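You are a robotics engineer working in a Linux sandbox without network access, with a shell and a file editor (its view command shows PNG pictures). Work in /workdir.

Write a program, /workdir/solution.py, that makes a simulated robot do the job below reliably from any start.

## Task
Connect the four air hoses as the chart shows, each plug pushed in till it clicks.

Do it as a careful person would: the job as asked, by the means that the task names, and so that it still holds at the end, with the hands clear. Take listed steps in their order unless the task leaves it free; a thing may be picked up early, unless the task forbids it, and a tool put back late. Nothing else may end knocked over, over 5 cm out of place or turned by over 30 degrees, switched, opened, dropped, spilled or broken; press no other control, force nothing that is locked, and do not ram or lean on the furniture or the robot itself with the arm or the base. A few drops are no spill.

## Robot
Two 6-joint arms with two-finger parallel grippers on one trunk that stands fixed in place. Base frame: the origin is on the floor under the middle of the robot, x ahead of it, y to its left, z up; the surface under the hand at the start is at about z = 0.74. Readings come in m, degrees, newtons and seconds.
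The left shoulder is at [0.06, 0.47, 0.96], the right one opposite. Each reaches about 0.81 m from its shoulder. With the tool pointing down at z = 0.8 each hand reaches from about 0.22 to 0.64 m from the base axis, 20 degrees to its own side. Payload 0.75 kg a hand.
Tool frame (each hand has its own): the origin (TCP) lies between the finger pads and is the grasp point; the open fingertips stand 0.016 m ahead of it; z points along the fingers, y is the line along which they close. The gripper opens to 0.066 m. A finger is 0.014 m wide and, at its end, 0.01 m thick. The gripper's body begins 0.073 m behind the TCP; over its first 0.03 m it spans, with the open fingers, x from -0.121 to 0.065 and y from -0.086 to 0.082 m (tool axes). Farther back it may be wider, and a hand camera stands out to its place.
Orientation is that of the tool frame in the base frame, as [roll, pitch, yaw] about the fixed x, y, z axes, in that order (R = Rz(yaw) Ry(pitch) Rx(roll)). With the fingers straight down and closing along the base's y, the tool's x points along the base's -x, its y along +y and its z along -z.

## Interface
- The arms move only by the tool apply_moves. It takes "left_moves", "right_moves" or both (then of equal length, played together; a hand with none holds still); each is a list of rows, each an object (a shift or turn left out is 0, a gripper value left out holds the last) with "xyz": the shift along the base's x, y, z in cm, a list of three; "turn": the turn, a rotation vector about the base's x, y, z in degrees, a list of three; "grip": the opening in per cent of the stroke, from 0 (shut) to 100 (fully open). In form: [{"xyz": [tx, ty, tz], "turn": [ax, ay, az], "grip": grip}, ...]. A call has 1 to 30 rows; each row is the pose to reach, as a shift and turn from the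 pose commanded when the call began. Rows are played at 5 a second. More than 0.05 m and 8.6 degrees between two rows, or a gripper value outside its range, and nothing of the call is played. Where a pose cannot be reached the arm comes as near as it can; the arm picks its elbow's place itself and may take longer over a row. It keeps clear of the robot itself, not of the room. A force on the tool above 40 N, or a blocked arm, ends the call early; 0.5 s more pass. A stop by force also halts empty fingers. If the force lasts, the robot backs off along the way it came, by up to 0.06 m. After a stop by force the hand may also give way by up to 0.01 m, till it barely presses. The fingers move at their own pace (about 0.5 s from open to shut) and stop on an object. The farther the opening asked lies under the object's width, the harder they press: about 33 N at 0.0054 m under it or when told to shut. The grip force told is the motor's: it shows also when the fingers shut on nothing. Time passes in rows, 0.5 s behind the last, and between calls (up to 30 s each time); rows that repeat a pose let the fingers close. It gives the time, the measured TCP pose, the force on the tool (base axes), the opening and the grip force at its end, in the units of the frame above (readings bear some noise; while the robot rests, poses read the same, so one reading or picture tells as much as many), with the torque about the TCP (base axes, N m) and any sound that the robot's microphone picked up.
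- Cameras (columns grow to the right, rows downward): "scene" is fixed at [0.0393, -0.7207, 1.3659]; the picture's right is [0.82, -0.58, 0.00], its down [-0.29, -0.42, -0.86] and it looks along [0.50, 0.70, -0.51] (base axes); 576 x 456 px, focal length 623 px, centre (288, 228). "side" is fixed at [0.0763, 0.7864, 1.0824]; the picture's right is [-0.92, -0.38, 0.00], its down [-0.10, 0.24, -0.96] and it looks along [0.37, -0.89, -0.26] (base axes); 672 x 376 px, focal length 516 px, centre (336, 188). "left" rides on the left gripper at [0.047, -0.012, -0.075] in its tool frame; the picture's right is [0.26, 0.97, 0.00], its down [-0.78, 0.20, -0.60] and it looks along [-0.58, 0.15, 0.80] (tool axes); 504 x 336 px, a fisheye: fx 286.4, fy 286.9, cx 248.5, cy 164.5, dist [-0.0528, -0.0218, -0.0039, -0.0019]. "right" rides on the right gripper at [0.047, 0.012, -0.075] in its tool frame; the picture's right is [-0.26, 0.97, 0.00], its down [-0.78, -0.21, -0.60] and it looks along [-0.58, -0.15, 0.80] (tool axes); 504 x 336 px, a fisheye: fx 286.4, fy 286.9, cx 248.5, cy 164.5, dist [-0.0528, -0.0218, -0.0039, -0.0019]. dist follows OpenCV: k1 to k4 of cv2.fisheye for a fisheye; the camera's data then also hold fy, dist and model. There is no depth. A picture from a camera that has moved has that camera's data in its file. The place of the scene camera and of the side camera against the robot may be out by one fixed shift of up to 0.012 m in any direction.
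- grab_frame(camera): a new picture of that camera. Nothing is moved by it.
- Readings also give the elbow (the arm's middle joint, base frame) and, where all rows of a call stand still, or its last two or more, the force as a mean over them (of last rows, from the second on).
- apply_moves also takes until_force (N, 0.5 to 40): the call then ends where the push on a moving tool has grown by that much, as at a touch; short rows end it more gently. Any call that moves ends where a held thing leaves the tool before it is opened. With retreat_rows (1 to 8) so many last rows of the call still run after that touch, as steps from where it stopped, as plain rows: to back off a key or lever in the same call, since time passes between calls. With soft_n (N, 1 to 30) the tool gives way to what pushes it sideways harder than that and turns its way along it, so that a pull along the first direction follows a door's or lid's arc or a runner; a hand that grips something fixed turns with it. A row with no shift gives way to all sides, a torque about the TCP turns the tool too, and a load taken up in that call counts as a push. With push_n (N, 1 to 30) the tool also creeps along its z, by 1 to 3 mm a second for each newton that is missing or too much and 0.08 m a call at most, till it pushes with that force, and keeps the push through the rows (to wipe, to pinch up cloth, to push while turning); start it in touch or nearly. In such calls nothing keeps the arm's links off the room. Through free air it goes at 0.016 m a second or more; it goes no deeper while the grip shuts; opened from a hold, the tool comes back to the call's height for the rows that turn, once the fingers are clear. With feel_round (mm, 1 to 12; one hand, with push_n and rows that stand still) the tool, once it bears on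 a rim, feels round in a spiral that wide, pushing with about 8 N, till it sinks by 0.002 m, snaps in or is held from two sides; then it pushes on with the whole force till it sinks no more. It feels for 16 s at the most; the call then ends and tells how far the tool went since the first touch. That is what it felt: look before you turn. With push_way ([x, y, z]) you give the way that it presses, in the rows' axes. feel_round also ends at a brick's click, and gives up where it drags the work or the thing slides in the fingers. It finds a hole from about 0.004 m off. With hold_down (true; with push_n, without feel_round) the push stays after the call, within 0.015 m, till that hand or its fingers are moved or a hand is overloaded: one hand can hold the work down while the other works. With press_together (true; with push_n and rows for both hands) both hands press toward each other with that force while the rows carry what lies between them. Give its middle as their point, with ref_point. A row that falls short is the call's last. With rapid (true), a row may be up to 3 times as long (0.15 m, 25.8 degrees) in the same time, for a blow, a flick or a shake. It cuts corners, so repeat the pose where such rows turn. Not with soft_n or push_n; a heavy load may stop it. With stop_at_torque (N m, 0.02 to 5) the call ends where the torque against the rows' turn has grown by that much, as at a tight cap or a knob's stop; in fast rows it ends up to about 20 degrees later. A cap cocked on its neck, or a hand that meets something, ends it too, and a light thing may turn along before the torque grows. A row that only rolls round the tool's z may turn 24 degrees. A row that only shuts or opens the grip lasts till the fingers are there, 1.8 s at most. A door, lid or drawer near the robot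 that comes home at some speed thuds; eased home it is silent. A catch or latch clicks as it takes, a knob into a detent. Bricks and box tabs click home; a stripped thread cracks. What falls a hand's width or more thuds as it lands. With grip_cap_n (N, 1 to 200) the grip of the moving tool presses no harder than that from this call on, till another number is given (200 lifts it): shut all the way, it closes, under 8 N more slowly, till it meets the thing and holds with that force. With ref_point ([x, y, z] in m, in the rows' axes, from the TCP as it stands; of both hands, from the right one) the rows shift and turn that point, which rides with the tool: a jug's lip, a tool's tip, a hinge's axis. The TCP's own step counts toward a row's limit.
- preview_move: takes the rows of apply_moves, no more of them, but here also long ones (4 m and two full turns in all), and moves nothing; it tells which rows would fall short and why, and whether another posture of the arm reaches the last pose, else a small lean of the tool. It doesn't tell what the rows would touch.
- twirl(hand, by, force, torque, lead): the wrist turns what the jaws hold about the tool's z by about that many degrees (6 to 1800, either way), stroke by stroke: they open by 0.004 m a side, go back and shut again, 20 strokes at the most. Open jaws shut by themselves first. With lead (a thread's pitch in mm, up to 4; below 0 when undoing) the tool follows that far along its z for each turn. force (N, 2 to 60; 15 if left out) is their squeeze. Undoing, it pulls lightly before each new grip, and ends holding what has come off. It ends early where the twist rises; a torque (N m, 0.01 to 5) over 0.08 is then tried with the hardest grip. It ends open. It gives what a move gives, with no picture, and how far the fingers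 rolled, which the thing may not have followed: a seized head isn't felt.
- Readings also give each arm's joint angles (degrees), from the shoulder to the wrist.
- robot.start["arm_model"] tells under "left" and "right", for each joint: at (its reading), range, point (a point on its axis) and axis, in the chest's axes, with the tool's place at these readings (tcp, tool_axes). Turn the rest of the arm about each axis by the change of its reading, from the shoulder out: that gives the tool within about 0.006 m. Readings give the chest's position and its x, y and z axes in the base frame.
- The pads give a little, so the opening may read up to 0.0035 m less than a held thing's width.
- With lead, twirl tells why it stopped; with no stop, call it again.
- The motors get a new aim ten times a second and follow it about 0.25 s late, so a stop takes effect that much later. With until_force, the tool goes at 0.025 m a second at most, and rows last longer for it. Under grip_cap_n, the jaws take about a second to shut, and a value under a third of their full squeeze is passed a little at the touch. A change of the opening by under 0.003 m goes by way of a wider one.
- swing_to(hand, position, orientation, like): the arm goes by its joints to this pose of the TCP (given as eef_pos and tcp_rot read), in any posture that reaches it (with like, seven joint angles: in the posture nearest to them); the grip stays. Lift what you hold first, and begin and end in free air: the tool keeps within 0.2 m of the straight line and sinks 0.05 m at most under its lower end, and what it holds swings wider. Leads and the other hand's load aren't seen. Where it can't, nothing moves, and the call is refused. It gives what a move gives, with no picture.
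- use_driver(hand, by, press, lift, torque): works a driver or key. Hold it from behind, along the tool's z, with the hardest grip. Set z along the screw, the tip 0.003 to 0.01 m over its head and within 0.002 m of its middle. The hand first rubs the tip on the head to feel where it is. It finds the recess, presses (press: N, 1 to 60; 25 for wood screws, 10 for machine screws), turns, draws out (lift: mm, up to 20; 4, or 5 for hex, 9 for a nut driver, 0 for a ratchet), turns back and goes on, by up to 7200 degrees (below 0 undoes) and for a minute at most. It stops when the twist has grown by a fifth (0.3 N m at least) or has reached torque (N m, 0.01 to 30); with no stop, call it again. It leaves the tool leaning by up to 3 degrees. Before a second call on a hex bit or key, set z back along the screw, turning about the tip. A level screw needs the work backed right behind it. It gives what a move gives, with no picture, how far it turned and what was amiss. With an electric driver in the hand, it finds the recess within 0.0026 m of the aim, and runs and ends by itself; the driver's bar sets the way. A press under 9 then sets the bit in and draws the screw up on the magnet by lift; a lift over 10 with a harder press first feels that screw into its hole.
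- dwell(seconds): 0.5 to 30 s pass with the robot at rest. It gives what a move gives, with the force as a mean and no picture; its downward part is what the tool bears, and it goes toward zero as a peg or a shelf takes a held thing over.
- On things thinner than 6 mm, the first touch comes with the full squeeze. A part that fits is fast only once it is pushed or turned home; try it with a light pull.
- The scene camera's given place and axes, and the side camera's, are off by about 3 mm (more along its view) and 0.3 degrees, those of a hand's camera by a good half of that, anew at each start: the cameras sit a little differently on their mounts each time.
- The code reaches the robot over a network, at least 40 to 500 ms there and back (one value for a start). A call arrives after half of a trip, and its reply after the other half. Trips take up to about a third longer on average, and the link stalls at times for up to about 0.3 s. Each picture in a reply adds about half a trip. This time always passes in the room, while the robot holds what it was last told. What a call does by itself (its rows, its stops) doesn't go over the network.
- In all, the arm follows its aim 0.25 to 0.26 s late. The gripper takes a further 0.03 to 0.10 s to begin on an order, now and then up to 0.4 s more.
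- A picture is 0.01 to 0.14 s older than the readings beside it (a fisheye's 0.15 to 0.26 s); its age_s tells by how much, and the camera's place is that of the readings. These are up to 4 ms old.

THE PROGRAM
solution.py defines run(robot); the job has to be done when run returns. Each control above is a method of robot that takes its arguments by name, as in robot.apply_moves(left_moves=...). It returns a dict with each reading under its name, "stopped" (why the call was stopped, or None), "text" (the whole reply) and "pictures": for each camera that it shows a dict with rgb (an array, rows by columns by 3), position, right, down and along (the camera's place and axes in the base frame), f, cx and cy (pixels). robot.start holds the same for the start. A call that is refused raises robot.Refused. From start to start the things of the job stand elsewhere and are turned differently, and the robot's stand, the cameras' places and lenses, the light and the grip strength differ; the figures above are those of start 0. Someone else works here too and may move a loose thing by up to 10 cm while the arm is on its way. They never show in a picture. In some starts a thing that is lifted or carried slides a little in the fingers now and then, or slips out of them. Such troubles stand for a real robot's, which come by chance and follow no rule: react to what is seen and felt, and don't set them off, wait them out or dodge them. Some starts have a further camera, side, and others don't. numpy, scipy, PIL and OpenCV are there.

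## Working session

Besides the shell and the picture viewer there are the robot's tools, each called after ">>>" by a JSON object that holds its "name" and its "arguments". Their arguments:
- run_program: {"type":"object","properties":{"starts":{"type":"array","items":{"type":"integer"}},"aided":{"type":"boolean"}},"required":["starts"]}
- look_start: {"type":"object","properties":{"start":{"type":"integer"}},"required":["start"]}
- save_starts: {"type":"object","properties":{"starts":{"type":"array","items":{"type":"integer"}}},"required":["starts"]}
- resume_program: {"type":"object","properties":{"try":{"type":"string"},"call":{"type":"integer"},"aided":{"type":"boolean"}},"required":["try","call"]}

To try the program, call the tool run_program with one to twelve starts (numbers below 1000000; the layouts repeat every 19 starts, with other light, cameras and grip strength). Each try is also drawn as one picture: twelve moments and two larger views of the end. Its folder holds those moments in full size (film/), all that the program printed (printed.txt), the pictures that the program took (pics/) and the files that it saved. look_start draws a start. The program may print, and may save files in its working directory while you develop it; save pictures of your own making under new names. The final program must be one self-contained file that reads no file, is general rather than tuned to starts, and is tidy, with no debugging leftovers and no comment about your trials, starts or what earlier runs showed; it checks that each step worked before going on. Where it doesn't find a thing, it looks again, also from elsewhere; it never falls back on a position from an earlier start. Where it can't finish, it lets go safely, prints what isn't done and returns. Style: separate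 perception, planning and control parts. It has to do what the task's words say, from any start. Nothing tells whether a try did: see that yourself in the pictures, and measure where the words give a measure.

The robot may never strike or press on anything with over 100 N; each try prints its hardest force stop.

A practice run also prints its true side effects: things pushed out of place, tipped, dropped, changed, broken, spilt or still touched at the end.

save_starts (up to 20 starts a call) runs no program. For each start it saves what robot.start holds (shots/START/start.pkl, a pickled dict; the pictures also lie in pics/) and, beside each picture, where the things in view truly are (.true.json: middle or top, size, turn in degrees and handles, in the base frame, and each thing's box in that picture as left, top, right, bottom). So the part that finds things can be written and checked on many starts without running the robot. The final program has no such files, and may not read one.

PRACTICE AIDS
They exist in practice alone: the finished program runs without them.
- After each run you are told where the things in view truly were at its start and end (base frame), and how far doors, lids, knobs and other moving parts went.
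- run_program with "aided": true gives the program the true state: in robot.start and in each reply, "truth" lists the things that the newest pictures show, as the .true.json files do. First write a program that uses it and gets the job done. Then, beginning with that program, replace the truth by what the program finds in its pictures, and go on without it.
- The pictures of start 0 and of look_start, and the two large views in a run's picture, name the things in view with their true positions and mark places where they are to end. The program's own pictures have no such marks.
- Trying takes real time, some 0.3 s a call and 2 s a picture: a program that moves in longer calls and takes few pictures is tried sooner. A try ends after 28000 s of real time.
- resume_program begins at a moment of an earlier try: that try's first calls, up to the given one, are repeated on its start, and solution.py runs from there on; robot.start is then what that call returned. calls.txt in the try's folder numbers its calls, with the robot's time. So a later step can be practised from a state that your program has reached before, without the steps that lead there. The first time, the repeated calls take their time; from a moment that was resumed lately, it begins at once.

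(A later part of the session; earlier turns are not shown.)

View /workdir/v/a.png

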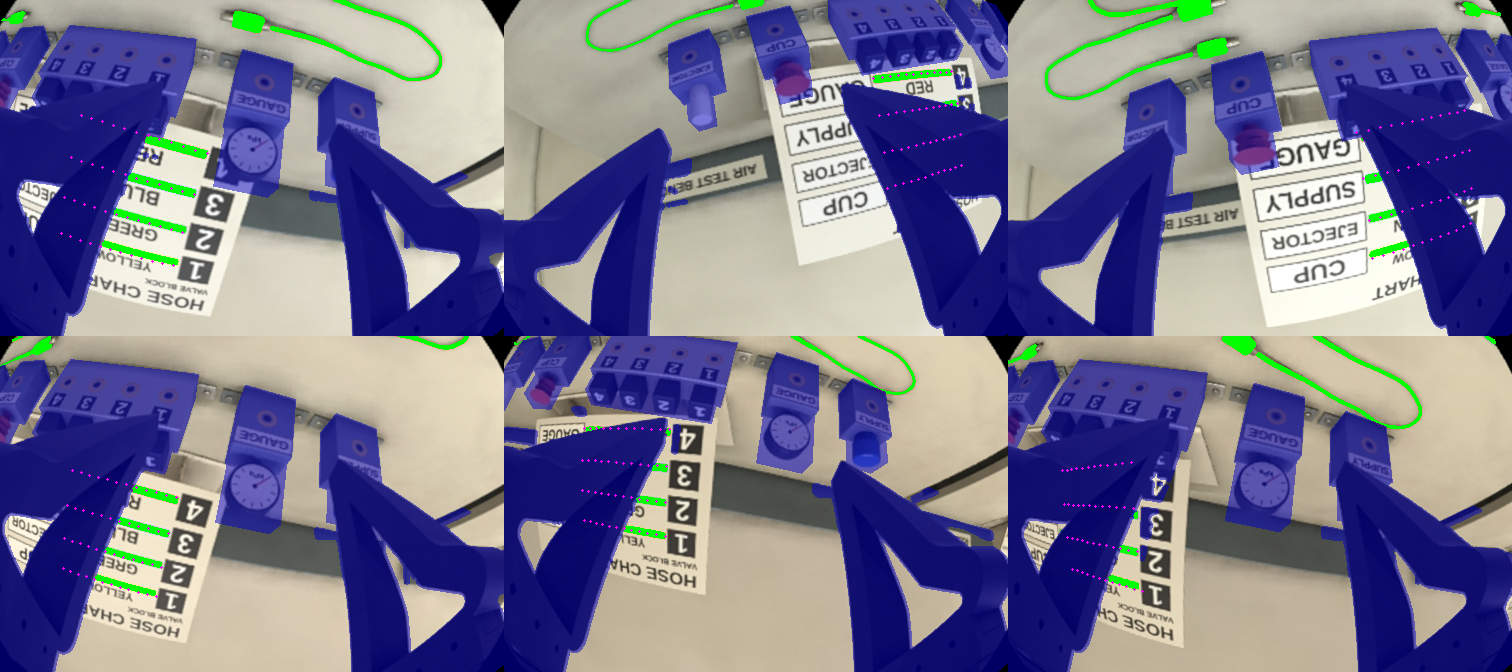

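```bash
cd /workdir; grep -n '^STEP\|LAY\|known\| held' runs/010_start1/log.txt | cut -c1-260 | sed -n 1,34p; echo; grep -n '^STEP\|LAY\|^!!' runs/010_start0/log.txt | cut -c1-170 | head -30
```

```text
48:STEP #34 ('green', '(0.4756 -0.0896 0.7485) yaw 89.8 pitch 2.0', "(7, 'right', 0.031, 22, -14, 0) cost 2.2 crowd 0.0 direct 1")
49:   known r1 0.453 0.230 0.748 -88 l1.8; g7 0.476 -0.090 0.749 90 l2.5; y6 0.425 0.044 0.748 87 l2.3; g3 0.420 -0.088 0.748 87 l2.5; b4 0.289 0.165 0.748 -66 l1.3; r5 0.404 0.237 0.748 -90 l1.7; y2 0.369 0.047 0.748 87 l1.2; b0 0.340 0.187 0.748 -64 l0.8 sta
62:    #42 held [-1.63  0.15 15.53] lean 21.5 yaw 0.2 firm False w 0.0157
63:  LAY (0.4400 -0.1800 0.7480) yaw 75.0 pitch 0.0
68:    #46 held [-2.17 -0.06 16.44] lean 18.6 yaw 1.6 firm False w 0.0157
77:STEP #52 ('green', '(0.4453 -0.1779 0.7480) yaw 71.7 pitch -0.2', "(7, 'right', 0.024, 28, 0, 0) cost 0.6 crowd 0.0 direct 1")
78:   known g7 0.445 -0.178 0.748 72 l2.0; y6 0.423 0.042 0.748 85 l2.0; g3 0.421 -0.102 0.748 65 l2.5; b4 0.286 0.162 0.748 -67 l2.4; r5 0.402 0.237 0.748 -88 l2.5; y2 0.369 0.049 0.748 87 l2.0; b0 0.338 0.185 0.748 -66 l2.4; r1 0.458 0.237 0.748 -89 l1.0 sta
91:    #60 held [-1.42  0.24 10.01] lean 28.2 yaw 0.3 firm True w 0.0156
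95:    #63 held [-0.73  0.45  9.  ] lean 29.5 yaw 0.1 firm True w 0.0157
99:    #65 held [-1.02  0.44  9.58] lean 28.0 yaw 0.5 firm True w 0.0156
105:    #68 held [-0.77  0.52  9.21] lean 28.9 yaw -0.3 firm True w 0.0156
109:    #70 held [-0.92  0.57  9.34] lean 27.8 yaw 0.1 firm True w 0.0156
115:    #73 held [-0.74  0.57  9.3 ] lean 29.0 yaw -0.2 firm True w 0.0156
119:    #75 held [-0.95  0.56  9.55] lean 27.7 yaw 0.1 firm True w 0.0156
125:    #78 held [-0.84  0.57  9.62] lean 28.5 yaw -0.1 firm True w 0.0156
129:    #80 held [-1.02  0.57  9.74] lean 27.4 yaw 0.2 firm True w 0.0156
135:    #83 held [-0.83  0.57  9.59] lean 27.8 yaw -0.3 firm True w 0.0156
139:    #85 held [-0.81  0.64  9.43] lean 27.5 yaw -0.1 firm True w 0.0156
157:STEP #96 ('red', '(0.4598 0.2379 0.7479) yaw -87.9 pitch -1.5', "(1, 'left', 0.024, 16, 0, 180) cost 7.2 crowd 0.0 direct 0")
158:   known y6 0.425 0.041 0.748 86 l2.4; g3 0.421 -0.126 0.748 42 l2.5; b4 0.288 0.162 0.748 -67 l2.5; r5 0.404 0.237 0.748 -89 l2.1; y2 0.368 0.045 0.748 85 l2.4; b0 0.340 0.185 0.748 -67 l2.5; r1 0.460 0.238 0.748 -88 l2.0 stale []
171:    #104 held [2.32 0.57 5.62] lean -159.6 yaw -1.2 firm True w 0.0155
172:  LAY (0.4000 0.3000 0.7480) yaw -75.0 pitch 0.0
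177:    #108 held [2.02 0.68 6.18] lean -160.8 yaw -0.5 firm True w 0.0155
193:STEP #119 ('red', '(0.4000 0.3000 0.7480) yaw -75.0 pitch 0.0', "(1, 'left', 0.028, 8, 28, 0) cost 14.2 crowd 2.5 direct 0")
194:   known y6 0.426 0.042 0.748 86 l2.5; g3 0.421 -0.124 0.748 39 l2.5; b4 0.286 0.165 0.748 -67 l2.5; y2 0.369 0.046 0.748 86 l2.5; b0 0.340 0.187 0.748 -66 l2.2; r1 0.400 0.300 0.748 -75 l2.4; r5 0.406 0.310 0.748 -89 l2.4 stale [1]
212:STEP #130 ('yellow', '(0.4266 0.0431 0.7478) yaw 86.1 pitch 0.4', "(6, 'right', 0.031, 28, 0, 0) cost 0.0 crowd 0.0 direct 1")
213:   known y6 0.427 0.043 0.748 86 l2.5; g3 0.419 -0.118 0.748 45 l2.2; b4 0.289 0.166 0.748 -67 l2.5; y2 0.370 0.047 0.748 87 l2.5; b0 0.341 0.188 0.748 -72 l2.1; r1 0.416 0.325 0.748 -86 l2.2 stale []
227:    #139 held [-2.71  0.35 11.49] lean 27.1 yaw -0.5 firm True w 0.0156
232:    #143 held [-2.3   0.6  10.72] lean 28.0 yaw -0.5 firm True w 0.0155
236:    #145 held [-2.72  0.87  7.98] lean 14.4 yaw 0.0 firm True w 0.0155
242:    #148 held [-2.47  0.55 11.11] lean 27.2 yaw -0.2 firm True w 0.0155
246:    #150 held [-2.38  0.56 10.95] lean 27.9 yaw -0.4 firm True w 0.0155
271:STEP #165 ('blue', '(0.3365 0.1851 0.7480) yaw -66.2 pitch 0.3', "(0, 'left', 0.031, 16, 0, 0) cost 1.1 crowd 0.5 direct 1")
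272:   known g3 0.433 -0.119 0.748 33 l2.5; b4 0.285 0.162 0.748 -67 l2.4; b0 0.336 0.185 0.748 -66 l2.4; y2 0.365 0.005 0.748 75 l2.3; r1 0.407 0.297 0.748 -89 l1.0 stale []

48:STEP #34 ('green', '(0.4768 -0.1742 0.7485) yaw 102.8 pitch -1.7', "(7, 'right', 0.031, 28, -14, -15) cost 8.0 crowd 0.0 direct 0")
63:  LAY (0.4400 -0.2800 0.7480) yaw 75.0 pitch 0.0
77:STEP #52 ('green', '(0.4414 -0.2778 0.7479) yaw 73.8 pitch -0.2', "(7, 'right', 0.031, 28, 0, 0) cost 0.0 crowd 0.0 direct 1")
147:STEP #91 ('yellow', '(0.3788 -0.0648 0.7480) yaw 91.2 pitch 0.6', "(6, 'right', 0.031, 28, 0, 0) cost 0.0 crowd 0.0 direct 1")
191:STEP #118 ('blue', '(0.3252 0.1548 0.7480) yaw -79.4 pitch -0.3', "(0, 'left', 0.031, 28, 0, 0) cost 0.0 crowd 0.0 direct 1")
243:STEP #148 ('green', '(0.4279 -0.2185 0.7479) yaw 42.6 pitch -0.3', "(3, 'right', 0.031, 22, 0, 0) cost 0.7 crowd 0.0 direct 1")
322:  LAY (0.4400 -0.1000 0.7480) yaw 0.0 pitch 0.0
335:STEP #200 ('green', '(0.4924 -0.1259 0.7479) yaw -16.0 pitch 0.0', "(3, 'right', 0.028, 35, 0, 0) cost 4.8 crowd 3.2 direct 1")
351:  LAY (0.4400 -0.1000 0.7480) yaw -25.0 pitch 0.0
352:!! there is no clear way for the right hand
353:  LAY (0.4924 -0.1259 0.7479) yaw -16.0 pitch 0.0
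354:!! there is no clear way for the right hand
361:STEP #214 ('red', '(0.4432 0.1181 0.7476) yaw -117.2 pitch 0.7', "(1, 'left', 0.028, 8, 7, 0) cost 10.9 crowd 4.0 direct 0")
376:  LAY (0.4200 0.0800 0.7480) yaw -75.0 pitch 0.0
388:STEP #231 ('red', '(0.4182 0.0800 0.7478) yaw -104.8 pitch -0.4', "(1, 'left', 0.031, 28, 0, 0) cost 0.0 crowd 0.0 direct 1")
468:STEP #275 ('red', '(0.3761 0.1038 0.7480) yaw -58.2 pitch -0.6', "(5, 'left', 0.031, 28, -7, 0) cost 1.5 crowd 0.0 direct 1")
546:  LAY (0.3800 0.1000 0.7480) yaw 0.0 pitch 0.0
567:STEP #331 ('red', '(0.4755 0.1314 0.7479) yaw 17.0 pitch 0.3', "(5, 'left', 0.024, 28, 0, 0) cost 1.4 crowd 0.0 direct 1")
646:  LAY (0.4400 0.0800 0.7480) yaw 0.0 pitch 0.0
664:STEP #386 ('red', '(0.4614 0.0794 0.7480) yaw 7.1 pitch -0.2', "(5, 'right', 0.031, 35, 7, 0) cost 1.0 crowd 0.0 direct 1")
682:  LAY (0.4400 0.0400 0.7480) yaw 0.0 pitch 0.0
694:STEP #405 ('red', '(0.4525 0.0348 0.7480) yaw -9.9 pitch 0.5', "(5, 'right', 0.024, 28, 7, 0) cost 1.3 crowd 0.0 direct 1")
772:  LAY (0.4400 0.0200 0.7480) yaw 0.0 pitch 0.0
784:STEP #455 ('red', '(0.4470 0.0183 0.7479) yaw -13.3 pitch -0.3', "(5, 'right', 0.031, 28, 0, 0) cost 0.7 crowd 0.0 direct 1")
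862:  LAY (0.4400 0.0200 0.7480) yaw 0.0 pitch 0.0
874:STEP #505 ('red', '(0.4483 0.0147 0.7480) yaw -17.0 pitch 0.4', "(5, 'left', 0.031, 28, 0, 0) cost 1.5 crowd 0.0 direct 1")
953:  LAY (0.4400 0.0000 0.7480) yaw 0.0 pitch 0.0
966:STEP #557 ('red', '(0.4458 0.0002 0.7479) yaw -22.1 pitch 0.3', "(5, 'right', 0.028, 28, 0, 0) cost 1.2 crowd 0.0 direct 1")
981:  LAY (0.4400 0.0000 0.7480) yaw -25.0 pitch 0.0
991:STEP #572 ('red', '(0.4417 -0.0030 0.7479) yaw -25.3 pitch 0.5', "(5, 'right', 0.024, 28, 0, 0) cost 1.3 crowd 0.0 direct 1")
```

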